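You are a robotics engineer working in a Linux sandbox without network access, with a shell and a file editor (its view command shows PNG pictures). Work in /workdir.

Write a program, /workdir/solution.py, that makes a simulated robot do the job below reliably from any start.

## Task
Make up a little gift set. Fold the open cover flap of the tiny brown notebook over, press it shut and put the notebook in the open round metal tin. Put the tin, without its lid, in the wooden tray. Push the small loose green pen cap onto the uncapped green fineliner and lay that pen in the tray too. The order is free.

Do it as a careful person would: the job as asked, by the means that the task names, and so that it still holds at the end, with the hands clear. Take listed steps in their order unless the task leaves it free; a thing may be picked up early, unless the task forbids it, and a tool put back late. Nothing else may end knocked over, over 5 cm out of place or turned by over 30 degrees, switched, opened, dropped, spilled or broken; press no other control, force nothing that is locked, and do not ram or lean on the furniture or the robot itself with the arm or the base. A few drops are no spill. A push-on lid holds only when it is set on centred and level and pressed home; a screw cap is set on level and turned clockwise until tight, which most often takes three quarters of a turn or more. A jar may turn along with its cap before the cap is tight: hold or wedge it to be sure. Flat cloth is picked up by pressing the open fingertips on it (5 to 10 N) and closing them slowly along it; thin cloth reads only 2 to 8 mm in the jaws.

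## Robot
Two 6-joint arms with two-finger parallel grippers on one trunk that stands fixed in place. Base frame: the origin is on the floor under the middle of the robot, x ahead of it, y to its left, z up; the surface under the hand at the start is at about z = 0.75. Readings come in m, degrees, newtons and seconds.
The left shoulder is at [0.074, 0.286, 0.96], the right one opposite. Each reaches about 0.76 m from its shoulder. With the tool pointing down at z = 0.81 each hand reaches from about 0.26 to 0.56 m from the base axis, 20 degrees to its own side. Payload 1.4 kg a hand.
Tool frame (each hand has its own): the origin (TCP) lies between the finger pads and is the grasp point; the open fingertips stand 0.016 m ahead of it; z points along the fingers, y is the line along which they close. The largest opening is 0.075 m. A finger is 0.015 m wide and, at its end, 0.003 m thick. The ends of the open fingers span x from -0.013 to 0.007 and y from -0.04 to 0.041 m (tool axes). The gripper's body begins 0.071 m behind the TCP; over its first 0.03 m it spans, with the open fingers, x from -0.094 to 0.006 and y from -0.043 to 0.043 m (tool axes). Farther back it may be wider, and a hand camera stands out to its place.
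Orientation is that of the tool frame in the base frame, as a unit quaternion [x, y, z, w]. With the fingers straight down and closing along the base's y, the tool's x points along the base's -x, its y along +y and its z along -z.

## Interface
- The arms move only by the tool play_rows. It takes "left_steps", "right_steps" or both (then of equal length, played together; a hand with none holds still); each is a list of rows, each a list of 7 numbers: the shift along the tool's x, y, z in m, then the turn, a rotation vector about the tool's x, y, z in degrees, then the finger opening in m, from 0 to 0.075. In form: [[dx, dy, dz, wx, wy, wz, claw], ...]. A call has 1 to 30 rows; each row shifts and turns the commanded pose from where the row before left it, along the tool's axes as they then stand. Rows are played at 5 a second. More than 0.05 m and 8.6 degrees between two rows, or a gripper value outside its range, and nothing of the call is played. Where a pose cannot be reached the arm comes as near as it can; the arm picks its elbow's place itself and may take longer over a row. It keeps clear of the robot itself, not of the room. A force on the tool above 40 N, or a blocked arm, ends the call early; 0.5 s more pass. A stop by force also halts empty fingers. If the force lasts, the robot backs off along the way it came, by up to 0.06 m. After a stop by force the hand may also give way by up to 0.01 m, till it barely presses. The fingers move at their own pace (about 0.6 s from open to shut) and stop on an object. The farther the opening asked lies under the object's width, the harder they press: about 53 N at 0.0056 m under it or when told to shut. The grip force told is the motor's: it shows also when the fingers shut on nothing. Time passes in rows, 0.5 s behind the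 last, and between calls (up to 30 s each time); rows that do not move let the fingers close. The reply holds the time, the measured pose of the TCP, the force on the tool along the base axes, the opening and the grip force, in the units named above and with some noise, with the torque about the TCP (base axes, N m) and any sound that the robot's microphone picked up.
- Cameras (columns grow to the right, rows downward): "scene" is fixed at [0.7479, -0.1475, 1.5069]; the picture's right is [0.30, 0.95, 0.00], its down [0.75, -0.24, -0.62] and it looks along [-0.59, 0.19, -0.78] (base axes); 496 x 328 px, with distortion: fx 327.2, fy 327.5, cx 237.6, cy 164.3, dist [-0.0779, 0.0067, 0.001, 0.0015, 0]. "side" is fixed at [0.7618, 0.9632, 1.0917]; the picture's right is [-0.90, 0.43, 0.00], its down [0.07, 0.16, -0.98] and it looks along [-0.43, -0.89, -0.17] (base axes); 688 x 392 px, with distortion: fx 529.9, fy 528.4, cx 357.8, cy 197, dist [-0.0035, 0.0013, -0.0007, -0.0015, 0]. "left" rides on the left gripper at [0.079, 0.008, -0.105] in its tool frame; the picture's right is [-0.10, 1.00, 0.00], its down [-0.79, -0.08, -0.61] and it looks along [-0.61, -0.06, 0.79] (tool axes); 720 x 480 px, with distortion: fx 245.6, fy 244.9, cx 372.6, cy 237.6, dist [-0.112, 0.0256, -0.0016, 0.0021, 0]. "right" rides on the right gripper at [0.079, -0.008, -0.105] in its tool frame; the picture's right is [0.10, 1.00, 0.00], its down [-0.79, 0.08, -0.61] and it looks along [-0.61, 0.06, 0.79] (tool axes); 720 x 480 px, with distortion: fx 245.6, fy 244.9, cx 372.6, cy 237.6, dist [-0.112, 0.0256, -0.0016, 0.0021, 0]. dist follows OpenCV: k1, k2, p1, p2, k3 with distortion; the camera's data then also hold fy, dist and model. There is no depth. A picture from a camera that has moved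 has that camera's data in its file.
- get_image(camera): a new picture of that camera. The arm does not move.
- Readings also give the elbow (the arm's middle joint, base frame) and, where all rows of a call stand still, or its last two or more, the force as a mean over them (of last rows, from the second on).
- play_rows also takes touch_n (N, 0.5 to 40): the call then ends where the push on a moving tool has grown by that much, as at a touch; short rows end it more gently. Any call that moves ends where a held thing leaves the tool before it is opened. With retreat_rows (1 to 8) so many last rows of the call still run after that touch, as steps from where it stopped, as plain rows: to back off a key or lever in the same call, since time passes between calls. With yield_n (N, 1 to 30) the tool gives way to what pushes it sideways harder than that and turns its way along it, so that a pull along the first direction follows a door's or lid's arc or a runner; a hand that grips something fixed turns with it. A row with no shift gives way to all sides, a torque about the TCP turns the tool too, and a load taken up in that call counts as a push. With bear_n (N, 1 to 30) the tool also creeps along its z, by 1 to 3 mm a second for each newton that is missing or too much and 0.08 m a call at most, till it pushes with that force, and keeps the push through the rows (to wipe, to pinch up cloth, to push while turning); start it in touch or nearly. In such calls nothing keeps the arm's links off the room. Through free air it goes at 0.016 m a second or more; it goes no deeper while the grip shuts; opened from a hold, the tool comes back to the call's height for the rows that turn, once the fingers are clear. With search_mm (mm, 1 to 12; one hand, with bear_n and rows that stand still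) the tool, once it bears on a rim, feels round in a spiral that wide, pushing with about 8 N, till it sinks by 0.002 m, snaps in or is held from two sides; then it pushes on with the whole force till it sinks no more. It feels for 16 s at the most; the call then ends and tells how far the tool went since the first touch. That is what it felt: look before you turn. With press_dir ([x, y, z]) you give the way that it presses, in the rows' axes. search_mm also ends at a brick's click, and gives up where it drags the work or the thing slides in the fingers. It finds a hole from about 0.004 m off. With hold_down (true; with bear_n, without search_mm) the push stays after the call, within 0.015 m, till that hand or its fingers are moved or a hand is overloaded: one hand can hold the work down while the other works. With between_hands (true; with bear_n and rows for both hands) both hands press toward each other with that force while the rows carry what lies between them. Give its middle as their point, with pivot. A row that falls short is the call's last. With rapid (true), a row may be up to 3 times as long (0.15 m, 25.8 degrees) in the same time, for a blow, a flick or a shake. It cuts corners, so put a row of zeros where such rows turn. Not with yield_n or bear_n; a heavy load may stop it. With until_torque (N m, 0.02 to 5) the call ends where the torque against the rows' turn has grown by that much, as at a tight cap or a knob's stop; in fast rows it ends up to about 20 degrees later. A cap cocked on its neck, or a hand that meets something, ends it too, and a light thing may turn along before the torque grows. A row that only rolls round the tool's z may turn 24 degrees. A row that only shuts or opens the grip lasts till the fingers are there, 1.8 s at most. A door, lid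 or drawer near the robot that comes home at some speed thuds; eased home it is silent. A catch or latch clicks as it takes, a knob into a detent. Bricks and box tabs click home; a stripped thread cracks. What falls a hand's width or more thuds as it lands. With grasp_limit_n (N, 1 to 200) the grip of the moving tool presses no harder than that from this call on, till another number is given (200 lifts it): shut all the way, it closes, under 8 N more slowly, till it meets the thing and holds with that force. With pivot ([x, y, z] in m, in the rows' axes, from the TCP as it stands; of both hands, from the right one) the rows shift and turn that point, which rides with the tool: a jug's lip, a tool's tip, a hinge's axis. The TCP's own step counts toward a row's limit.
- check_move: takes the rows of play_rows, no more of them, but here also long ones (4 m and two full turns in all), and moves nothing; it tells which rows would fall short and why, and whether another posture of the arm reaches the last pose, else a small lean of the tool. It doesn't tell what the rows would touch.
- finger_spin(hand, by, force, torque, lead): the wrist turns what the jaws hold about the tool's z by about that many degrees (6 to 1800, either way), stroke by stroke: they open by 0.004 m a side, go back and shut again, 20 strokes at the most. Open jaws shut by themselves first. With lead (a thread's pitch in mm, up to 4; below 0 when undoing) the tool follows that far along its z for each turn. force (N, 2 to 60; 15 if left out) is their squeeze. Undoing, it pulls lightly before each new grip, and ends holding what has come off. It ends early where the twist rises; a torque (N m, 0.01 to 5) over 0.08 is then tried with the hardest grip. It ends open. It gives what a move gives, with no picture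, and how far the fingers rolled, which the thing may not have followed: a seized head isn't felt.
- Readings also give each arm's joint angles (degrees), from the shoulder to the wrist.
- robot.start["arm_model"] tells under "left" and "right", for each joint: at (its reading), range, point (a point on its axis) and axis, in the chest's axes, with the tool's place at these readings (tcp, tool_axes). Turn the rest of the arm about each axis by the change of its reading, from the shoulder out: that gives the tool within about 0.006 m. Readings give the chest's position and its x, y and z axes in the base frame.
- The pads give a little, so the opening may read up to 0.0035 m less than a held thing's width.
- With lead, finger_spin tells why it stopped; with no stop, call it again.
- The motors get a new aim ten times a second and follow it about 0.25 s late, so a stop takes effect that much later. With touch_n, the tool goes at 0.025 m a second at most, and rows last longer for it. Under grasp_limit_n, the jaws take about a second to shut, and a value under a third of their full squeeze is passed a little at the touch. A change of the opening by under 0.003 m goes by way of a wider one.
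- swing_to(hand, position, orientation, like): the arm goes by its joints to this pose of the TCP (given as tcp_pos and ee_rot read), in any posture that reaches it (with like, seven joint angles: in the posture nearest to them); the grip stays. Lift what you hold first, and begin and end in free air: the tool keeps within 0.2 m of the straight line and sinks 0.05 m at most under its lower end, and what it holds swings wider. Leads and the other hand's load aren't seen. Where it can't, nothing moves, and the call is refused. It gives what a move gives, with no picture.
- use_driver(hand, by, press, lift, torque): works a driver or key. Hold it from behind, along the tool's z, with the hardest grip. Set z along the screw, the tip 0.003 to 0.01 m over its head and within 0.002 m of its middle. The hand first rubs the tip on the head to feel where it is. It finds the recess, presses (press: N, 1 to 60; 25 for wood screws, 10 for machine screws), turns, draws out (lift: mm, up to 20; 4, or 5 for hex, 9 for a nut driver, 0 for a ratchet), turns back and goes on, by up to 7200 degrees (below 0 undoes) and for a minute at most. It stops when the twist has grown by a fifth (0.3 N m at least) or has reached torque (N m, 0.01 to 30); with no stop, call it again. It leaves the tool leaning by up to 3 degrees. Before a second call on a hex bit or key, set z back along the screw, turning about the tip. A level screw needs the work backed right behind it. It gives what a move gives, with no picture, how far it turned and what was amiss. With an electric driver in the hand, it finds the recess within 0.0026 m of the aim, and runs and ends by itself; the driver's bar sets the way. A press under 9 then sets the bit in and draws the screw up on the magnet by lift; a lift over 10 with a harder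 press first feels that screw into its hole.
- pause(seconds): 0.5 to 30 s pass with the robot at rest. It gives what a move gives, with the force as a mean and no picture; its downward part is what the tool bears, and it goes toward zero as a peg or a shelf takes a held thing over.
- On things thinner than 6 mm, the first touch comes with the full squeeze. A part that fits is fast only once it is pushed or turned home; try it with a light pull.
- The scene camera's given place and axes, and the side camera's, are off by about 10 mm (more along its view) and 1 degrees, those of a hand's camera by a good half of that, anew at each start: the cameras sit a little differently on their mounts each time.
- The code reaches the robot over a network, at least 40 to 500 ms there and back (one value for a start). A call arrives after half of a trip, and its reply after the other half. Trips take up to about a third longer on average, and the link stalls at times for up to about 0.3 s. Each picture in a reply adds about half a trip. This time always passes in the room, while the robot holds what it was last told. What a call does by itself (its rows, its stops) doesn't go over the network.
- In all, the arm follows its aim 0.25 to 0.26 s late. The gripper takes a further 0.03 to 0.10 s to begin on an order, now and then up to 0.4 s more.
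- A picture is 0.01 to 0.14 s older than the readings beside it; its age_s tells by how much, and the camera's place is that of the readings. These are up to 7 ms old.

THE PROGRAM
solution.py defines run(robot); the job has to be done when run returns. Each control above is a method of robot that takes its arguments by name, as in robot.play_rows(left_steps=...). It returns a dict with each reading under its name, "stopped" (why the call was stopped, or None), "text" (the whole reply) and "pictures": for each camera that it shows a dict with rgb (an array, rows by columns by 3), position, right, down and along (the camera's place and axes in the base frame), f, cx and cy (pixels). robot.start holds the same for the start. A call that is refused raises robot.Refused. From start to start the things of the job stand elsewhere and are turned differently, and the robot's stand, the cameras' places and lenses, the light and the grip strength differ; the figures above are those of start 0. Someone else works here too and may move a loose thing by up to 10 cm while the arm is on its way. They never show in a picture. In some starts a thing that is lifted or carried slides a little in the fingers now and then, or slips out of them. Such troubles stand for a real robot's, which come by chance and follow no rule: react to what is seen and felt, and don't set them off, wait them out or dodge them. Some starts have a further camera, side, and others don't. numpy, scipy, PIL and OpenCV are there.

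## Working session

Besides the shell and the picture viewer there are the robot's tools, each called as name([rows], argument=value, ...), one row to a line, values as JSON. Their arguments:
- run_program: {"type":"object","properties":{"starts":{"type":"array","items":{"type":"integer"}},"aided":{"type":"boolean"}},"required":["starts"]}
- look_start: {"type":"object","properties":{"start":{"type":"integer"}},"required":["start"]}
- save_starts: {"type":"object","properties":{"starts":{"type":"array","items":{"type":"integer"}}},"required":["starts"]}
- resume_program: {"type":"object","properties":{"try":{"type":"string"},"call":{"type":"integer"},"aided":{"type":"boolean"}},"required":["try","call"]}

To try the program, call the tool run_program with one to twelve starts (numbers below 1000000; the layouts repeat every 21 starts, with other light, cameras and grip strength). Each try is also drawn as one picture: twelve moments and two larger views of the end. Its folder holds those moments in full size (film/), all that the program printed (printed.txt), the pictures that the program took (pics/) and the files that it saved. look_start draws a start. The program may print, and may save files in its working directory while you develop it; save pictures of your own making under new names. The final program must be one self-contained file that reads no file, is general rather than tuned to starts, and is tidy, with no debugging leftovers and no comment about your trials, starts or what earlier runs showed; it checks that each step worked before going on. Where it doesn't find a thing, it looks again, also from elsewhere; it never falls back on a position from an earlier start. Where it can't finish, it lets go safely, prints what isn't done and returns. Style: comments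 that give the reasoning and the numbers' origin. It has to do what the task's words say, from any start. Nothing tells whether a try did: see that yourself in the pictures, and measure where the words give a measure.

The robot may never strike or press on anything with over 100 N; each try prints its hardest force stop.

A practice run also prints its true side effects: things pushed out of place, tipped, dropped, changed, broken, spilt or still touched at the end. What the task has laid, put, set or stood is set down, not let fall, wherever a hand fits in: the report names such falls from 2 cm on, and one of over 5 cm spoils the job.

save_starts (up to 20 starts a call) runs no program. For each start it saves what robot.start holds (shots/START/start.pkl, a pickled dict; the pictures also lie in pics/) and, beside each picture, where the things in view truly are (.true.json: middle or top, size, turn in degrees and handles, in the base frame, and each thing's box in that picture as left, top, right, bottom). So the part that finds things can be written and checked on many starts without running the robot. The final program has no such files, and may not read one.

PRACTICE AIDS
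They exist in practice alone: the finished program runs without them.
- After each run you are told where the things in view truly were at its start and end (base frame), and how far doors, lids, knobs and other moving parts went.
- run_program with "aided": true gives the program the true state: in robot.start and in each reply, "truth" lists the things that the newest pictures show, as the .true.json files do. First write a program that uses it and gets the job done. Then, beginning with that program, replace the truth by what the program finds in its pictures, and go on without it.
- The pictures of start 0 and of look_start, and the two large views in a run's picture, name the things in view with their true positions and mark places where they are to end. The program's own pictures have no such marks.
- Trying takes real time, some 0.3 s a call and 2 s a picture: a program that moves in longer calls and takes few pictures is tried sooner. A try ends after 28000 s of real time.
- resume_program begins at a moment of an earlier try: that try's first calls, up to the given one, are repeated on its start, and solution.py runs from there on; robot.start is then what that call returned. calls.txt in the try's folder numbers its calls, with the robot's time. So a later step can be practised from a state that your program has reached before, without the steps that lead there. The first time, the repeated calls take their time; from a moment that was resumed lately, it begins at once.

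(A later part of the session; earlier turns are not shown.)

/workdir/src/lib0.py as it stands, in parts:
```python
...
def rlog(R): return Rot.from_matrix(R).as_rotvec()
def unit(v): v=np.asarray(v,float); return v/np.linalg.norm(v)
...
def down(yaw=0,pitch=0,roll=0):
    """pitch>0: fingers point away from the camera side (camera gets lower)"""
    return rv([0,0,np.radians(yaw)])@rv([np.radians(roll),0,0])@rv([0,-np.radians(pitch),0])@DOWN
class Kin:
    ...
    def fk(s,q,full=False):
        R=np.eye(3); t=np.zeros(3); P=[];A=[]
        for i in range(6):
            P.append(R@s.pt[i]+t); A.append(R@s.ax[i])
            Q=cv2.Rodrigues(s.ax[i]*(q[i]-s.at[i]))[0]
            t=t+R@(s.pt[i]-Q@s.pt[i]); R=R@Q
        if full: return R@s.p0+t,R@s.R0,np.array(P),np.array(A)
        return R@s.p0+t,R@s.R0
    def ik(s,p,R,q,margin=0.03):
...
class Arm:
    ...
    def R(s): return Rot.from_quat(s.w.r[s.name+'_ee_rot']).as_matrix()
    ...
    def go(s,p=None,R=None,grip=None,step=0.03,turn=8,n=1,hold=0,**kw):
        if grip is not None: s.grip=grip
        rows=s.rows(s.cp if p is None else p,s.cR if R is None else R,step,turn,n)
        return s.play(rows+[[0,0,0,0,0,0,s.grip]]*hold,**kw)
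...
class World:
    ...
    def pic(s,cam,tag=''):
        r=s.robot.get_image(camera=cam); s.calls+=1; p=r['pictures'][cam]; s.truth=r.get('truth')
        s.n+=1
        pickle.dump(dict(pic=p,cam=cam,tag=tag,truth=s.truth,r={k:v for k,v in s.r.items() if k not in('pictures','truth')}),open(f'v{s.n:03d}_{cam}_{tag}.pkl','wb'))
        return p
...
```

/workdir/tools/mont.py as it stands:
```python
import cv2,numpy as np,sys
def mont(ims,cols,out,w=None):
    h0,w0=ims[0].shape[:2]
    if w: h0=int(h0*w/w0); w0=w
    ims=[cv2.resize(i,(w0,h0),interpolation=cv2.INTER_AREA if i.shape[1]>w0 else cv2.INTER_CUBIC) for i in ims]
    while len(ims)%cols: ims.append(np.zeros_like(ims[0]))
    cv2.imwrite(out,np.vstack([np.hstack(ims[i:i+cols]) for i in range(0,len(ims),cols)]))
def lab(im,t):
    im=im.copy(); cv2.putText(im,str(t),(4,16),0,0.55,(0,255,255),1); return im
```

View /workdir/v/a.png

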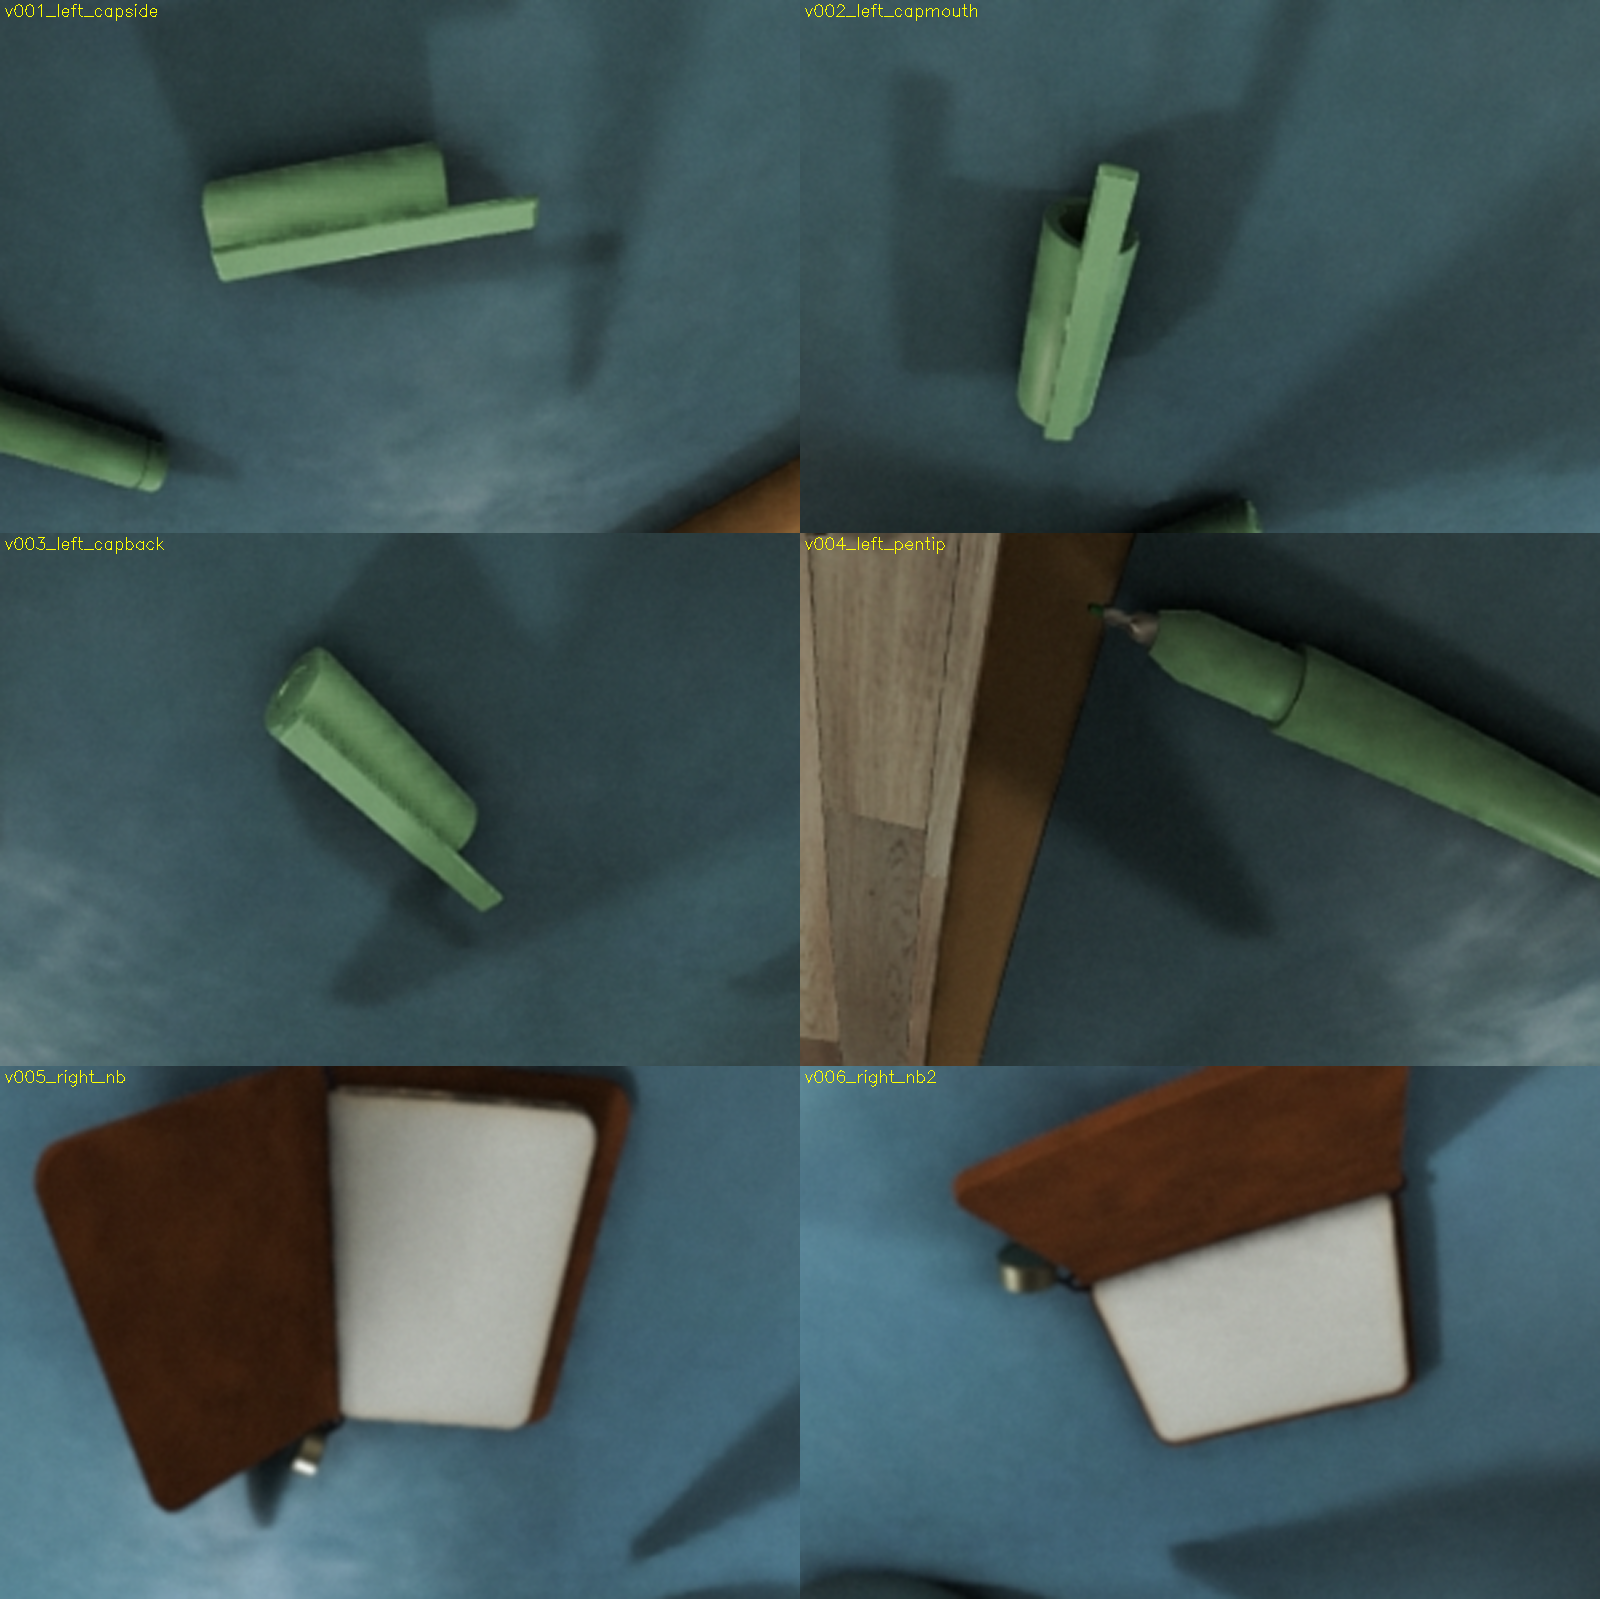

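```bash
cd /workdir; cat > src/e2.py <<'E'
def run(robot):
    w=World(robot); L,R=w.L,w.Rt
    pickle.dump({k:v for k,v in robot.start.items()},open('start.pkl','wb'))
    rng=np.random.default_rng(1)
    chest=np.array([0,0,0.96])
    R.go([0.3,-0.42,0.97]); L.go([0.3,0.42,0.97]); w.pic('scene','clear')
    for A,sg in((L,1),(R,-1)):
        K=Kin(robot.start['arm_model'][A.name],chest)
        n=0
        while n<36:
            p=np.array([rng.uniform(0.3,0.58),sg*rng.uniform(-0.1,0.25),rng.uniform(0.83,0.97)])
            Rm=down(-sg*rng.uniform(-40,90),rng.uniform(-10,25),rng.uniform(-15,15))
            q,e=K.ik(p,Rm,A.q,0.1)
            if e>1e-3: continue
            n+=1
            A.go(p,Rm,grip=[0.075,0.05,0.025,0.0][n%4],hold=2); w.pic(A.name,'cal')
            p1,R1=K.fk(A.q); print(np.round(1000*(p1-A.p),1),np.round(np.degrees(rlog(R1@A.R.T)),2),np.round(np.degrees(A.q-q),1))
        A.go([0.3,sg*0.42,0.97],down(),grip=0.075)
E
cat src/lib0.py src/e2.py > solution.py
```

```text
(no output)
```

run_program(starts=[7,1,16], aided=true)

```text
start 7: the program ran to its end; ended at 211 s after 149 calls; force stops 0; side effects: none; picture: runs/005_start7/film.png
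truly, at the start (base frame, m): tiny notebook cover middle [0.42, -0.113, 0.764], turned to 131.4 degrees (shut 0.0, open 180.0); tiny notebook middle [0.42, -0.084, 0.753], turned -90.0 degrees; round tin middle [0.549, -0.014, 0.764], turned -150.0 degrees; wooden display tray middle [0.561, 0.164, 0.759], turned -85.0 degrees; fineliner pen middle [0.319, 0.13, 0.755], turned -90.0 degrees; eighth tiny notebook leaf middle [0.42, -0.084, 0.756], turned to 0.0 degrees (shut 0.0, open 180.0); pen cap middle [0.391, 0.191, 0.756], turned -45.0 degrees; tiny notebook charm middle [0.451, -0.106, 0.755], turned to 0.0 degrees (shut -70.0, open 70.0); pen cap middle [0.625, -0.206, 0.756], turned -123.0 degrees; pen cap middle [0.628, -0.225, 0.756], turned -134.0 degrees; fineliner pen middle [0.634, -0.247, 0.755], turned 45.0 degrees; pen cap middle [0.633, -0.266, 0.756], turned -150.0 degrees; twelfth tiny sketchbook leaf middle [0.605, -0.337, 0.759], turned to 6.8 degrees (shut 0.0, open 180.0); tiny sketchbook middle [0.605, -0.336, 0.753], turned -89.0 degrees; thirteenth tiny sketchbook leaf middle [0.605, -0.36, 0.769], turned to 111.0 degrees (shut 0.0, open 180.0); art brush middle [0.68, 0.2, 0.755], turned -90.0 degrees
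truly, at the end (base frame, m): tiny notebook cover middle [0.42, -0.113, 0.764], turned to 131.4 degrees (shut 0.0, open 180.0); tiny notebook middle [0.42, -0.084, 0.753], turned -90.0 degrees; round tin middle [0.549, -0.014, 0.764], turned -150.0 degrees; wooden display tray middle [0.601, 0.238, 0.759], turned -86.0 degrees; fineliner pen middle [0.319, 0.13, 0.755], turned -90.0 degrees; pen cap middle [0.391, 0.191, 0.756], turned -45.0 degrees; thirteenth tiny sketchbook leaf middle [0.605, -0.36, 0.769], turned to 111.0 degrees (shut 0.0, open 180.0); tiny sketchbook cover middle [0.605, -0.365, 0.766], turned to 126.2 degrees (shut 0.0, open 180.0); twelfth tiny sketchbook leaf middle [0.605, -0.337, 0.759], turned to 6.8 degrees (shut 0.0, open 180.0); tiny sketchbook middle [0.605, -0.336, 0.753], turned -89.0 degrees; cobalt gel pen middle [0.629, -0.407, 0.757], turned 151.0 degrees; gel pen middle [0.632, -0.445, 0.757], turned 138.0 degrees; tiny notebook charm middle [0.451, -0.106, 0.755], turned to 0.0 degrees (shut -70.0, open 70.0); eighth tiny notebook leaf middle [0.42, -0.084, 0.756], turned to 0.0 degrees (shut 0.0, open 180.0); drawing card middle [0.565, -0.65, 0.75], turned -86.0 degrees; light gel pen middle [0.657, -0.47, 0.756], turned -47.0 degrees
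truly, parts that move: tiny notebook cover turns from 0 (shut) to 180 (open) degrees: 131.4 at the start, 131.4 to 131.4 on the way, 131.4 at the end; eighth tiny notebook leaf turns from 0 (shut) to 180 (open) degrees: 0 at the start, 0 to 0 on the way, 0 at the end; tiny notebook charm turns from -70 (shut) to 70 (open) degrees: 0 at the start, 0 to 0 on the way, 0 at the end; twelfth tiny sketchbook leaf turns from 0 (shut) to 180 (open) degrees: 6.8 at the start, 6.8 to 6.8 on the way, 6.8 at the end; thirteenth tiny sketchbook leaf turns from 0 (shut) to 180 (open) degrees: 111 at the start, 111 to 111 on the way, 111 at the end; tiny sketchbook cover turns from 0 (shut) to 180 (open) degrees: 126.2 at the start, 126.2 to 126.2 on the way, 126.2 at the end; eleventh tiny sketchbook leaf turns from 0 (shut) to 180 (open) degrees: 4.7 at the start, 4.7 to 4.7 on the way, 4.7 at the end; fifth tiny notebook leaf turns from 0 (shut) to 180 (open) degrees: 0 at the start, 0 to 0 on the way, 0 at the end
 ] [-0.04  0.05 -0.14] [-0.1 -0.8  0.7 -0.5 -0.3 -0.4]
[-0.2  0.3  0.2] [0.05 0.01 0.08] [-0.  -1.2  1.  -0.4  0.4 -0.3]
[ 0.1 -0.4  0.5] [-0.06 -0.08 -0.08] [-0.3  0.1  0.7 -0.2 -0.5  0.3]
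[0.1 0.3 0. ] [0.11 0.01 0.02] [ 0.3  0.3  0.5 -0.3  0.3  0.6]
[-0.3 -0.   0.4] [ 0.   -0.05  0.1 ] [ 0.2 -1.1  0.7  0.5 -0.3 -0.4]
[ 0.5 -0.2  0.4] [ 0.07 -0.11 -0.05] [-0.1  0.3  1.  -0.7 -0.5  0.4]
[ 0.3 -0.1  0.1] [ 0.02 -0.03  0.04] [ 0.2 -0.8  0.3 -0.1  0.6 -0.2]
[-0.3  0.4 -0.4] [-0.06  0.01 -0.05] [ 0.3  0.5 -0.1  0.1  0.5  0.6]
[-0.1  0.2  0.1] [0.05 0.02 0.09] [-0.1 -0.8  0.6 -0.4 -0.4 -0.2]
[ 0.3 -0.4  0.3] [-0.01 -0.07 -0.08] [ 0.2 -1.6  1.7 -0.8  0.6  0.4]
[-0.2 -0.6 -0.1] [-0.06  0.05 -0.13] [-0.   0.2  0.3 -0.3 -0.5 -0.5]
[-0.6 -0.2 -0.4] [-0.01  0.13 -0.03] [ 0.2 -0.9  0.8  0.1 -0.4 -0.3]
[-0.1 -0.2 -0.3] [ 0.02  0.08 -0.09] [ 0.1  0.4 -0.1 -0.3  0.2  0.3]
[-0.  -0.2 -0.2] [ 0.01  0.08 -0.1 ] [-0.2 -1.4  1.3 -0.6 -0.4 -0. ]
[ 0.3 -0.3 -0.2] [-0.03  0.1  -0.08] [-0.  -1.2  0.9  0.1  0.5  0.2]
[-0.2 -0.1 -0.2] [-0.07 -0.02  0.01] [0.1 0.2 0.  0.2 0.3 0.3]
[-0.1 -0.1  0.3] [-0.03  0.07  0.03] [-0.1 -1.1  0.9 -0.4 -0.3 -0.2]
[0.2 0.4 0.6] [ 0.14 -0.03  0.01] [ 0.1 -0.6  0.2 -0.1  0.2 -0.3]
[-0.  -0.4  0.1] [-0.02  0.02  0.05] [-0.2  0.5 -0.5  0.3  0.4  0.5]
[0.1 0.3 0.3] [ 0.11 -0.08  0.01] [ 0.1  0.1 -0.1  0.2 -0.3  0.4]
[ 0.1 -0.1  0.3] [-0.05  0.01  0.06] [ 0.  -1.1  1.1 -0.8 -0.5 -0.2]
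[ 0.2 -0.  -0.1] [ 0.01 -0.05 -0.06] [-0.4  0.6 -0.2 -0.3 -0.2  0.4]
[ 0.  -0.2  0.3] [-0.04 -0.02 -0.02] [ 0.  -1.1  0.9 -0.   0.6 -0.2]
[-0.2  0.1 -0.2] [-0.02  0.11  0.14] [-0.1  0.3  0.2 -0.2  0.2  0. ]
[-0.1  0.1  0.1] [ 0.04 -0.04  0.06] [-0.2 -0.8  0.4  0.   0.4 -0.4]
[-0.5 -0.   0.1] [0.07 0.05 0.03] [-0.   0.5 -0.2  0.4  0.4  0.2]
[0.1 0.3 0.3] [ 0.03 -0.1   0.02] [-0.1 -0.8  0.   0.   0.3  0.4]
[ 0.1 -0.5  0.1] [ 0.03 -0.02 -0.04] [ 0.1  0.3 -0.  -0.  -0.3  0.4]
[-0.2  0.2 -0.2] [0.04 0.03 0.04] [-0.  -0.9  1.2 -0.9 -0.7 -0.5]
[ 0.4 -0.2  0.6] [ 0.08 -0.16 -0.03] [-0.4 -0.8 -0.2  0.   0.1  0.2]
[ 0.  -0.3  0.1] [-0.1  -0.08 -0.01] [-0.  -0.6  0.7 -0.5 -0.4  0. ]
[-0.1  0.4  0.4] [-0.   -0.02  0.03] [-0.1 -0.7  0.4  0.3 -0.7 -0.3]
[0.1 0.4 0. ] [-0.04 -0.04  0.04] [ 0.3  0.3  0.2 -0.6 -0.5  0.6]
[ 0.1 -0.2 -0.2] [-0.01  0.03  0.08] [-0.2 -1.   0.1 -0.1  0.2  0.4]
[ 0.2 -0.3  0.2] [-0.03  0.03 -0.13] [-0.1  0.4 -0.5 -0.1  0.  -0.8]
[0.5 0.2 0.5] [ 0.06 -0.04  0.08] [ 0.  -0.7  0.3 -0.3 -0.7  0.4]
[-0.2 -0.1 -0. ] [-0.08  0.02  0.07] [ 0.2  0.6 -0.2  0.  -0.5 -0.2]

start 1: the program ran to its end; ended at 231 s after 149 calls; force stops 0; side effects: none; picture: runs/005_start1/film.png
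truly, at the start (base frame, m): tiny notebook cover middle [0.37, -0.163, 0.764], turned to 131.4 degrees (shut 0.0, open 180.0); tiny notebook middle [0.37, -0.134, 0.753], turned -90.0 degrees; round tin middle [0.293, -0.035, 0.764], turned -34.0 degrees; wooden display tray middle [0.534, 0.061, 0.759], turned -87.0 degrees; fineliner pen middle [0.269, 0.08, 0.755], turned -90.0 degrees; eighth tiny notebook leaf middle [0.37, -0.134, 0.756], turned to 0.0 degrees (shut 0.0, open 180.0); tiny notebook charm middle [0.401, -0.156, 0.755], turned to 0.0 degrees (shut -70.0, open 70.0); pen cap middle [0.341, 0.141, 0.756], turned -45.0 degrees; pen cap middle [0.575, -0.256, 0.756], turned -123.0 degrees; pen cap middle [0.578, -0.275, 0.756], turned -134.0 degrees; fineliner pen middle [0.584, -0.297, 0.755], turned 45.0 degrees; pen cap middle [0.583, -0.316, 0.756], turned -150.0 degrees; twelfth tiny sketchbook leaf middle [0.555, -0.387, 0.759], turned to 6.8 degrees (shut 0.0, open 180.0); tiny sketchbook middle [0.555, -0.386, 0.753], turned -89.0 degrees; fineliner pen middle [0.622, -0.287, 0.755], turned -123.0 degrees; thirteenth tiny sketchbook leaf middle [0.555, -0.41, 0.769], turned to 111.0 degrees (shut 0.0, open 180.0)
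truly, at the end (base frame, m): tiny notebook cover middle [0.37, -0.163, 0.764], turned to 131.4 degrees (shut 0.0, open 180.0); tiny notebook middle [0.37, -0.134, 0.753], turned -90.0 degrees; round tin middle [0.293, -0.035, 0.764], turned -34.0 degrees; wooden display tray middle [0.534, 0.061, 0.759], turned -87.0 degrees; fineliner pen middle [0.269, 0.08, 0.755], turned -90.0 degrees; thirteenth tiny sketchbook leaf middle [0.555, -0.41, 0.769], turned to 111.0 degrees (shut 0.0, open 180.0); tiny sketchbook cover middle [0.555, -0.415, 0.766], turned to 126.2 degrees (shut 0.0, open 180.0); twelfth tiny sketchbook leaf middle [0.555, -0.387, 0.759], turned to 6.8 degrees (shut 0.0, open 180.0); tiny sketchbook middle [0.555, -0.386, 0.753], turned -89.0 degrees; cobalt gel pen middle [0.579, -0.457, 0.757], turned 151.0 degrees; tiny notebook charm middle [0.401, -0.156, 0.755], turned to 0.0 degrees (shut -70.0, open 70.0); pen cap middle [0.341, 0.141, 0.756], turned -45.0 degrees; gel pen middle [0.582, -0.495, 0.757], turned 138.0 degrees; eighth tiny notebook leaf middle [0.37, -0.134, 0.756], turned to 0.0 degrees (shut 0.0, open 180.0); pen cap middle [0.583, -0.316, 0.756], turned -150.0 degrees; fineliner pen middle [0.584, -0.297, 0.755], turned 45.0 degrees
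truly, parts that move: tiny notebook cover turns from 0 (shut) to 180 (open) degrees: 131.4 at the start, 131.4 to 131.4 on the way, 131.4 at the end; eighth tiny notebook leaf turns from 0 (shut) to 180 (open) degrees: 0 at the start, 0 to 0 on the way, 0 at the end; tiny notebook charm turns from -70 (shut) to 70 (open) degrees: 0 at the start, 0 to 0 on the way, 0 at the end; twelfth tiny sketchbook leaf turns from 0 (shut) to 180 (open) degrees: 6.8 at the start, 6.8 to 6.8 on the way, 6.8 at the end; thirteenth tiny sketchbook leaf turns from 0 (shut) to 180 (open) degrees: 111 at the start, 111 to 111 on the way, 111 at the end; tiny sketchbook cover turns from 0 (shut) to 180 (open) degrees: 126.2 at the start, 126.2 to 126.2 on the way, 126.2 at the end; eleventh tiny sketchbook leaf turns from 0 (shut) to 180 (open) degrees: 4.7 at the start, 4.7 to 4.7 on the way, 4.7 at the end; tenth tiny sketchbook leaf turns from 0 (shut) to 180 (open) degrees: 3.2 at the start, 3.2 to 3.2 on the way, 3.2 at the end
 -0.04] [-0.3 -0.6  0.7 -0.7 -0.5 -0.4]
[-0.1  0.2  0. ] [-0.    0.11  0.1 ] [-0.2 -0.1 -0.4  0.2  0.2 -0.3]
[-0.1  0.3 -0.1] [0.07 0.03 0.03] [-0.4  1.1 -1.   0.5 -0.6  0.1]
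[-0.4  0.2 -0.3] [ 0.09  0.11 -0.07] [ 0.1  0.9 -0.1  0.2  0.1  0.1]
[-0.2  0.5  0.4] [ 0.02 -0.05 -0.04] [ 0.3 -0.5 -0.3  0.7 -0.1 -0.1]
[ 0.4 -0.1 -0.1] [0.07 0.05 0.01] [ 0.   0.6  0.3 -0.6 -0.3  0.1]
[-0.1  0.  -0.1] [-0.06  0.01  0.04] [ 0.1 -0.6 -0.6 -0.3  0.4 -0.2]
[-0.4  0.  -0.4] [-0.02  0.05  0.04] [ 0.2  0.6  0.1 -0.2  0.2  0.1]
[ 0.1 -0.2 -0. ] [-0.06  0.02 -0.01] [ 0.  -0.8  1.1 -0.9 -0.2 -0.3]
[-0.1 -0.4 -0.2] [-0.1  -0.04 -0.  ] [-0.  -0.5  0.1  0.   0.3  0.3]
[-0.   0.3  0.1] [0.07 0.01 0.07] [-0.1  0.5 -0.4  0.  -0.5 -0.8]
[-0.2 -0.5 -0.1] [-0.05 -0.07 -0.02] [ 0.3 -0.5  0.   0.4 -0.5 -0.2]
[-0.4  0.2 -0.1] [0.03 0.04 0.08] [ 0.2  0.7 -0.5 -0.2  0.1  0.4]
[ 0.2 -0.2  0.4] [ 0.04 -0.11  0.09] [-0.2 -0.1 -1.3  0.6 -0.2 -0.1]
[-0.4  0.2 -0.3] [-0.06  0.06 -0.04] [ 0.  -0.9  1.  -0.2  0.2 -0.2]
[ 0.1  0.3 -0.1] [-0.08 -0.02  0.  ] [ 0.3  0.8 -0.5 -0.1  0.3  0.1]
[-0.2  0.2  0.2] [ 0.11 -0.07 -0.01] [-0.3 -0.6  0.6 -0.6 -0.3 -0.8]
[-0.1 -0.3 -0.2] [ 0.05 -0.05 -0.03] [ 0.1  0.6  0.9 -0.7  0.  -0.4]
[-0.3 -0.2  0. ] [ 0.05  0.04 -0.04] [-0.1  0.7 -0.1  0.   0.   0.4]
[-0.4  0.1 -0.1] [0.02 0.03 0.07] [ 0.4  1.  -0.2 -0.1 -0.3  0.3]
[-0.1 -0.3 -0.1] [ 0.02  0.04 -0.01] [ 0.1 -0.9  1.1 -0.7 -0.6 -0. ]
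[-0.5 -0.2 -0.1] [-0.02  0.08  0.03] [-0.1  0.8 -0.3 -0.5 -0.2  0.2]
[0.1 0.4 0.5] [ 0.1  -0.05  0.02] [ 0.1 -1.1  1.3 -0.3  0.3 -0.3]
[ 0.3 -0.3  0.3] [ 0.03 -0.08 -0.11] [-0.2  1.  -0.7  0.4  0.1  0.1]
[-0.2  0.1 -0.2] [0.05 0.   0.02] [-0.2 -1.3  1.7 -1.3 -0.1 -0.5]
[ 0.3 -0.  -0.5] [-0.07  0.07  0.  ] [ 0.3  0.8 -0.6  0.6  0.3  0.3]
[-0.1 -0.3 -0.6] [0.   0.03 0.01] [-0.3 -0.3 -0.4  0.5 -0.1  0. ]
[-0.   0.2 -0. ] [ 0.01  0.03 -0.11] [ 0.2  1.  -0.7 -0.1 -0.6  0.2]
[ 0.2  0.4 -0.3] [ 0.05  0.01 -0.04] [-0.  -0.2 -0.  -0.3 -0.7 -0.3]
[-0.   0.3  0.1] [ 0.02 -0.1   0.04] [-0.2 -0.7 -0.1 -0.2 -0.1  0.1]
[ 0.1 -0.3 -0.5] [-0.   -0.01 -0.05] [-0.1 -0.6  0.7 -0.6 -0.4  0.1]
[-0.5 -0.2 -0.2] [-0.07  0.03  0.03] [-0.  -0.4  0.5  0.2 -0.4 -0.1]
[ 0.2  0.4 -0.2] [ 0.03 -0.05  0.03] [-0.1  0.9 -0.3 -0.6 -0.3 -0.2]
[ 0.2 -0.1 -0.2] [-0.05  0.06 -0.11] [-0.2 -0.5 -0.6  0.4 -0.1  0.3]
[ 0.   0.5 -0. ] [ 0.01 -0.    0.03] [ 0.2  1.  -0.8 -0.1  0.1 -0.6]
[ 0.1 -0.3 -0.3] [-0.    0.07 -0.08] [-0.2 -0.7  0.5 -0.5 -0.7  0. ]
[ 0.1  0.1 -0.1] [ 0.04 -0.02 -0.03] [ 0.2  0.8 -0.3  0.1 -0.9 -0.4]

start 16: the program ran to its end; ended at 222 s after 149 calls; force stops 0; side effects: none; picture: runs/005_start16/film.png
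truly, at the start (base frame, m): tiny notebook cover middle [0.42, -0.163, 0.764], turned to 131.4 degrees (shut 0.0, open 180.0); tiny notebook middle [0.42, -0.134, 0.753], turned -90.0 degrees; round tin middle [0.382, -0.037, 0.764], turned -112.0 degrees; wooden display tray middle [0.555, 0.015, 0.759], turned -113.0 degrees; fineliner pen middle [0.319, 0.08, 0.755], turned -90.0 degrees; pen cap middle [0.391, 0.141, 0.756], turned -45.0 degrees; eighth tiny notebook leaf middle [0.42, -0.134, 0.756], turned to 0.0 degrees (shut 0.0, open 180.0); tiny notebook charm middle [0.451, -0.156, 0.755], turned to 0.0 degrees (shut -70.0, open 70.0); pen cap middle [0.625, -0.256, 0.756], turned -123.0 degrees; pen cap middle [0.628, -0.275, 0.756], turned -134.0 degrees; fineliner pen middle [0.634, -0.297, 0.755], turned 45.0 degrees; pen cap middle [0.633, -0.316, 0.756], turned -150.0 degrees; twelfth tiny sketchbook leaf middle [0.605, -0.387, 0.759], turned to 6.8 degrees (shut 0.0, open 180.0); eleventh tiny sketchbook leaf middle [0.604, -0.387, 0.758], turned to 4.7 degrees (shut 0.0, open 180.0); tenth tiny sketchbook leaf middle [0.605, -0.387, 0.757], turned to 3.2 degrees (shut 0.0, open 180.0); thirteenth tiny sketchbook leaf middle [0.605, -0.41, 0.769], turned to 111.0 degrees (shut 0.0, open 180.0)
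truly, at the end (base frame, m): tiny notebook cover middle [0.42, -0.163, 0.764], turned to 131.4 degrees (shut 0.0, open 180.0); tiny notebook middle [0.42, -0.134, 0.753], turned -90.0 degrees; round tin middle [0.382, -0.037, 0.764], turned -112.0 degrees; wooden display tray middle [0.555, 0.015, 0.759], turned -113.0 degrees; fineliner pen middle [0.319, 0.08, 0.755], turned -90.0 degrees; thirteenth tiny sketchbook leaf middle [0.605, -0.41, 0.769], turned to 111.0 degrees (shut 0.0, open 180.0); tiny sketchbook cover middle [0.605, -0.415, 0.766], turned to 126.2 degrees (shut 0.0, open 180.0); pen cap middle [0.391, 0.141, 0.756], turned -45.0 degrees; tiny notebook charm middle [0.451, -0.156, 0.755], turned to 0.0 degrees (shut -70.0, open 70.0); twelfth tiny sketchbook leaf middle [0.605, -0.387, 0.759], turned to 6.8 degrees (shut 0.0, open 180.0); eleventh tiny sketchbook leaf middle [0.604, -0.387, 0.758], turned to 4.7 degrees (shut 0.0, open 180.0); tenth tiny sketchbook leaf middle [0.605, -0.387, 0.757], turned to 3.2 degrees (shut 0.0, open 180.0); eighth tiny notebook leaf middle [0.42, -0.134, 0.756], turned to 0.0 degrees (shut 0.0, open 180.0); tiny sketchbook middle [0.605, -0.386, 0.753], turned -89.0 degrees; cobalt gel pen middle [0.629, -0.457, 0.757], turned 151.0 degrees; tiny sketchbook charm middle [0.635, -0.408, 0.755], turned to 0.0 degrees (shut -70.0, open 70.0)
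truly, parts that move: tiny notebook cover turns from 0 (shut) to 180 (open) degrees: 131.4 at the start, 131.4 to 131.4 on the way, 131.4 at the end; eighth tiny notebook leaf turns from 0 (shut) to 180 (open) degrees: 0 at the start, 0 to 0 on the way, 0 at the end; tiny notebook charm turns from -70 (shut) to 70 (open) degrees: 0 at the start, 0 to 0 on the way, 0 at the end; twelfth tiny sketchbook leaf turns from 0 (shut) to 180 (open) degrees: 6.8 at the start, 6.8 to 6.8 on the way, 6.8 at the end; eleventh tiny sketchbook leaf turns from 0 (shut) to 180 (open) degrees: 4.7 at the start, 4.7 to 4.7 on the way, 4.7 at the end; tenth tiny sketchbook leaf turns from 0 (shut) to 180 (open) degrees: 3.2 at the start, 3.2 to 3.2 on the way, 3.2 at the end; thirteenth tiny sketchbook leaf turns from 0 (shut) to 180 (open) degrees: 111 at the start, 111 to 111 on the way, 111 at the end; tiny sketchbook cover turns from 0 (shut) to 180 (open) degrees: 126.2 at the start, 126.2 to 126.2 on the way, 126.2 at the end
 -0.05  0.02] [-0.  -0.6  0.5 -0.4 -0.1 -0.3]
[0.3 0.5 0.2] [ 0.05 -0.07 -0.02] [-0.1 -0.8  0.6 -0.6  0.5 -0.4]
[-0.1 -0.4 -0.5] [-0.    0.04 -0.03] [-0.2  1.1 -0.5  0.4 -0.2  0.4]
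[-0.2  0.2 -0.4] [-0.05  0.06  0.  ] [ 0.1  0.7  0.2 -0.1  0.2  0.5]
[-0.2 -0.4 -0.8] [-0.11  0.02  0.09] [ 0.1 -0.6  0.4  0.2 -0.1 -0.2]
[0.2 0.1 0. ] [-0.04 -0.02 -0.08] [-0.1  0.8  0.6 -0.5 -0.1  0.4]
[ 0.1 -0.2 -0.1] [-0.03 -0.04 -0.06] [ 0.1 -0.6  0.3 -0.2  0.4 -0.2]
[-0.1  0.2 -0.3] [0.01 0.01 0.  ] [ 0.2  1.  -0.6  0.5  0.2  0.3]
[0.3 0.3 0.2] [ 0.02 -0.12  0.05] [-0.2 -0.7  0.7 -0.6 -0.3 -0.4]
[0.1 0.2 0. ] [-0.07 -0.11  0.  ] [ 0.2 -1.1  1.1 -0.9  0.5  0.5]
[ 0.6 -0.1  0.1] [-0.08 -0.07  0.06] [ 0.3  0.7 -0.4 -0.1 -0.3 -0.2]
[ 0.1 -0.4  0.2] [-0.03  0.02 -0.01] [ 0.2 -0.8  0.7 -0.2 -0.3 -0. ]
[ 0.4  0.1 -0.1] [ 0.11 -0.06 -0.14] [ 0.2  0.6 -0.2 -0.9  0.1  0.8]
[ 0.2 -0.2 -0.5] [0.06 0.06 0.05] [-0.2 -0.4  0.2 -0.1 -0.4 -0.4]
[ 0.1  0.  -0.3] [-0.05  0.01  0.01] [-0.  -0.9  1.1 -0.3  0.4  0.1]
[ 0.1 -0.  -0.1] [-0.02  0.03  0.01] [ 0.3  0.6 -0.4  0.2  0.4  0.4]
[-0.4  0.4 -0.4] [-0.06  0.    0.15] [-0.2 -0.6  0.4 -0.2 -0.5 -0.5]
[-0.1  0.2 -0.1] [0.13 0.06 0.03] [ 0.1 -0.2  0.7 -0.5  0.  -0.5]
[-0.3 -0.1 -0. ] [-0.03 -0.02  0.04] [-0.2  0.6 -0.2  0.   0.2  0.3]
[-0.   0.3  0.1] [-0.06 -0.08  0.02] [ 0.1  0.8 -0.6  0.3 -0.1  0.2]
[-0.1  0.3 -0.6] [-0.12  0.05 -0.05] [ 0.1 -0.5  0.3 -0.3 -0.3 -0.5]
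[-0.3 -0.1 -0.2] [-0.04  0.06 -0.02] [-0.3  0.8 -0.3 -0.4 -0.2  0.2]
[-0.1  0.1 -0.2] [ 0.02  0.02 -0.03] [-0.3 -0.4 -0.   0.7  0.3 -0.5]
[0.1 0.4 0. ] [0.06 0.06 0.11] [ 0.1  0.8 -0.5  0.3  0.1  0.3]
[-0.3  0.4 -0.5] [-0.1   0.07  0.01] [-0.1 -1.5  2.1 -1.4  0.1 -0.2]
[ 0.  -0.2 -0.3] [-0.   -0.04  0.02] [-0.   0.8 -0.4  0.4  0.2  0.1]
[-0.1  0.1 -0.4] [-0.1  -0.03 -0.05] [-0.2 -0.3 -0.4  0.4  0.2  0.1]
[-0.3 -0.1  0.1] [0.06 0.04 0.01] [ 0.1  0.8 -0.3 -0.  -0.4  0. ]
[-0.   0.3 -0.2] [ 0.01 -0.07  0.06] [ 0.2 -0.5  0.5 -0.4 -0.2 -0.3]
[-0.  -0.1 -0.2] [-0.12  0.08 -0.03] [-0.2 -0.5 -0.7  0.4  0.2  0.5]
[ 0.2 -0.2 -0.1] [ 0.11 -0.07 -0.04] [-0.  -0.8  0.9 -0.8 -0.3  0.2]
[ 0.3 -0.2  0.1] [-0.06  0.03 -0.03] [-0.3 -0.2 -0.4  0.8 -0.6 -0.3]
[-0.1  0.1  0.2] [-0.01  0.    0.01] [-0.1  1.  -0.8  0.  -0.4 -0.1]
[ 0.1 -0.3 -0.4] [ 0.01  0.12 -0.12] [-0.3 -0.6 -0.4  0.4 -0.   0.2]
[-0.2  0.2 -0.2] [ 0.01  0.06 -0.04] [ 0.1  0.6 -0.8  0.1  0.1 -0.6]
[-0.   0.3 -0.3] [-0.03  0.03  0.14] [-0.1 -0.9  1.1 -0.9 -0.4  0.3]
[-0.4  0.3 -0.5] [-0.06  0.15  0.09] [ 0.1  0.8 -0.6  0.4 -0.4 -0.2]
```

```bash
cd /workdir; cat > tools/geo.py <<'E'
import sys,numpy as np,cv2,pickle,glob
sys.path.insert(0,'/workdir/tools'); sys.path.insert(0,'/workdir/src')
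from lib0 import *
from mont import *
def load(run,pat='*'):
    out=[]
    for f in sorted(glob.glob(f'/workdir/runs/{run}/v{pat}.pkl')):
        d=pickle.load(open(f,'rb')); d['file']=f; d['name']=f.split('/')[-1][:-4]; d['bgr']=d['pic']['rgb'][:,:,::-1].copy(); out.append(d)
    return out
def campose(p):
    return np.array(p['position']),Rot.from_matrix(np.array([p['right'],p['down'],p['along']]).T).as_matrix()
def projc(p,X):
    z=np.maximum(X[...,2],1e-3); x=X[...,0]/z; y=X[...,1]/z
    k1,k2,p1,p2,k3=p['dist']; r2=x*x+y*y; g=1+r2*(k1+r2*(k2+r2*k3))
    return np.stack([p['f']*(x*g+2*p1*x*y+p2*(r2+2*x*x))+p['cx'],p['fy']*(y*g+p1*(r2+2*y*y)+2*p2*x*y)+p['cy']],-1)
def proj(p,X,pose=None):
    c,R=pose or campose(p); return projc(p,(np.asarray(X)-c)@R)
def raysc(p,uv):
    K=np.array([[p['f'],0,p['cx']],[0,p['fy'],p['cy']],[0,0,1]])
    n=cv2.undistortPointsIter(np.asarray(uv,float).reshape(-1,1,2),K,np.array(p['dist'],float),None,None,(3,50,1e-6)).reshape(-1,2)
    d=np.c_[n,np.ones(len(n))]; return d/np.linalg.norm(d,axis=1)[:,None]
def top(p,img,x0=0.1,x1=0.9,y0=-0.6,y1=0.5,res=0.002,z=0.755,pose=None):
    X,Y=np.meshgrid(np.arange(x0,x1,res),np.arange(y0,y1,res),indexing='ij')
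    uv=proj(p,np.stack([X,Y,0*X+z],-1),pose).clip(-10,5000).astype(np.float32)
    return cv2.remap(img,uv[...,0],uv[...,1],cv2.INTER_LINEAR)
E
python3 - <<'E'
import sys; sys.path.insert(0,'tools')
from geo import *
D=load('005_start16')
mont([d['bgr'] for d in D[1:73:6]],4,'v/a.png',w=440)
E
```

```text
(no output)
```

View /workdir/v/a.png

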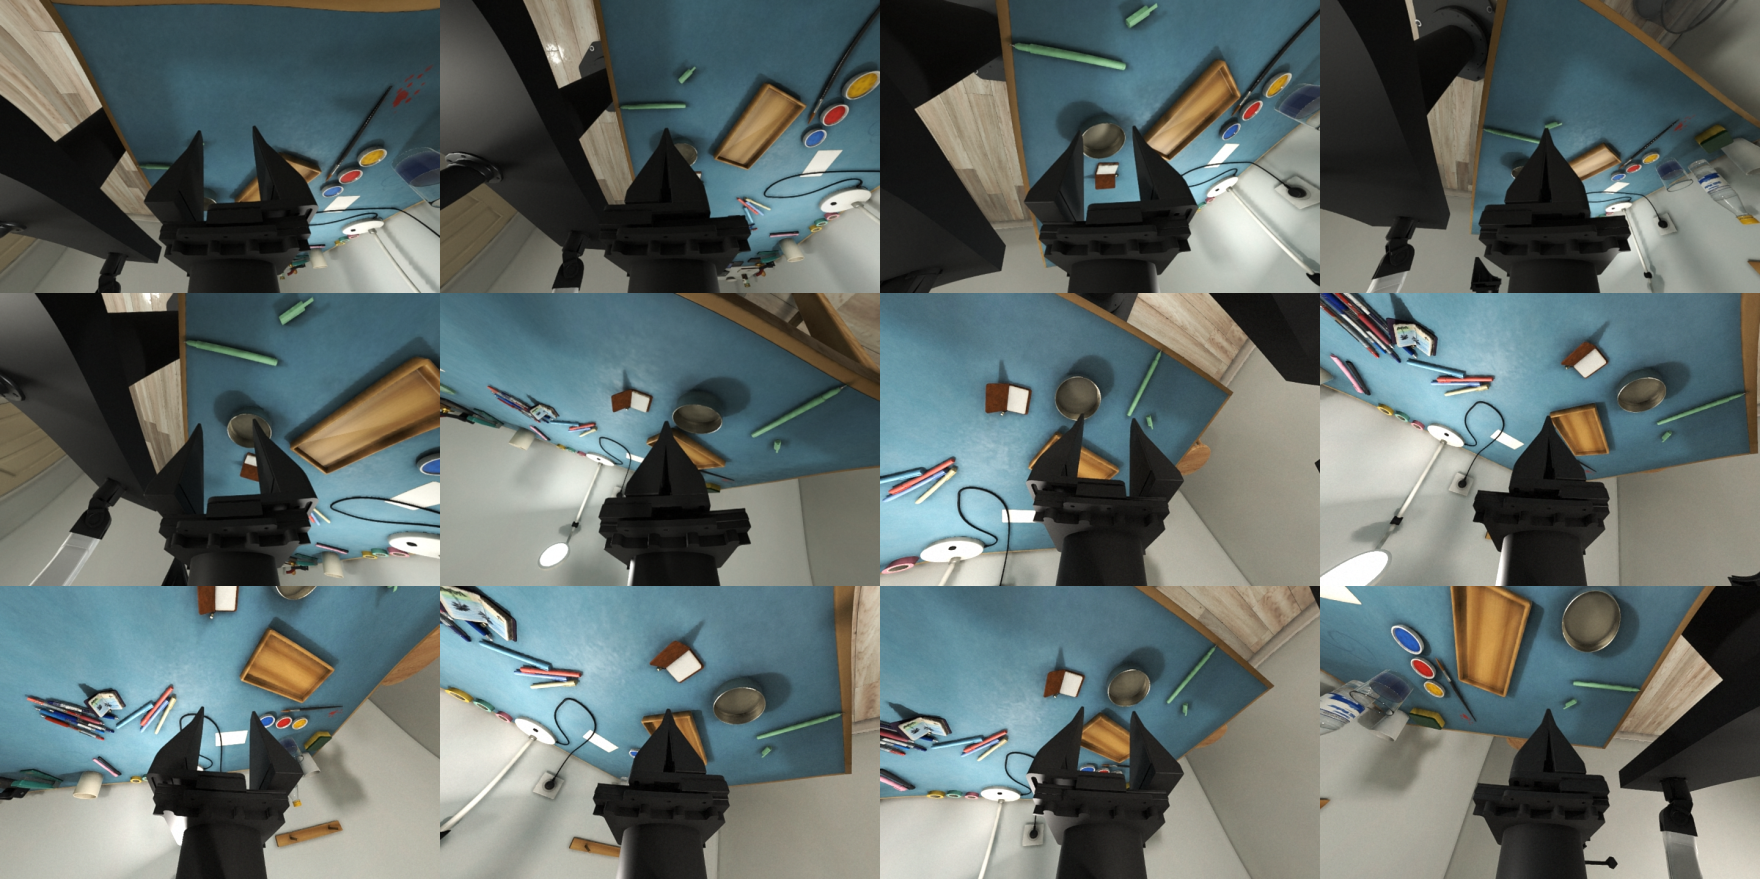

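```bash
cd /workdir; cat > tools/sfm.py <<'E'
from geo import *
import scipy.sparse as sp, scipy.sparse.linalg as spl
run=sys.argv[1]
D=[d for d in load(run) if d['cam']!='scene']
sift=cv2.SIFT_create(1500,contrastThreshold=0.015)
mask=np.full((480,720),255,np.uint8); cv2.fillPoly(mask,[np.array([[270,195],[470,195],[580,330],[540,480],[190,480],[140,330]])],0)
F=[]
for d in D:
    g=cv2.cvtColor(d['bgr'],cv2.COLOR_BGR2GRAY); p=d['pic']; c,R=campose(p)
    k,des=sift.detectAndCompute(g,mask); uv=np.array([a.pt for a in k])-0.25
    t=top(p,g,0.0,1.0,-0.7,0.6,0.0012); m=cv2.erode(top(p,mask,0.0,1.0,-0.7,0.6,0.0012),np.ones((15,15)))
    k2,des2=sift.detectAndCompute(t,(m>250).astype(np.uint8)); xy=np.array([a.pt for a in k2])-0.25
    uv2=proj(p,np.c_[xy[:,1]*0.0012,xy[:,0]*0.0012-0.7,0*xy[:,0]+0.755])
    F.append([(raysc(p,uv),des),(raysc(p,uv2),des2)])
P=[campose(d['pic']) for d in D]
M=[]
bf=cv2.BFMatcher()
for i in range(len(D)):
    for j in range(i):
        A=[];B=[]
        for (a,da),(b,db) in zip(F[i],F[j]):
            s=da@db.T; o=np.argpartition(-s,1,axis=1)[:,:2]; r=np.arange(len(da))
            d1=np.linalg.norm(da-db[o[:,0]],axis=1); d2=np.linalg.norm(da-db[o[:,1]],axis=1)
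            ok=(d1<0.65*d2)&(s.argmax(0)[o[:,0]]==r)
            A.append(a[ok]);B.append(b[o[ok,0]])
        A=np.vstack(A);B=np.vstack(B)
        if len(A)<12: continue
        a=A@P[i][1].T; b=B@P[j][1].T; t=unit(P[j][0]-P[i][0])
        e=np.abs(np.cross(a,b)@t); ok=e<0.1
        A=A[ok];B=B[ok]
        if len(A)<12: continue
        E,inl=cv2.findEssentialMat(A[:,:2]/A[:,2:],B[:,:2]/B[:,2:],np.eye(3),cv2.RANSAC,0.999,0.006)
        if inl is None or inl.sum()<10: continue
        inl=inl.ravel()>0
        M+= [(i,j,*x,*y) for x,y in zip(A[inl],B[inl])]
M=np.array(M); print(M.shape); np.save(f'/workdir/v/M_{run}.npy',M)
E
cd tools; time python3 sfm.py 005_start16 & python3 sfm.py 005_start1; wait; python3 sfm.py 005_start7
```

```text
(15473, 8)
(21027, 8)
(16470, 8)
real	0m44.036s
user	0m43.208s
sys	0m3.873s
```

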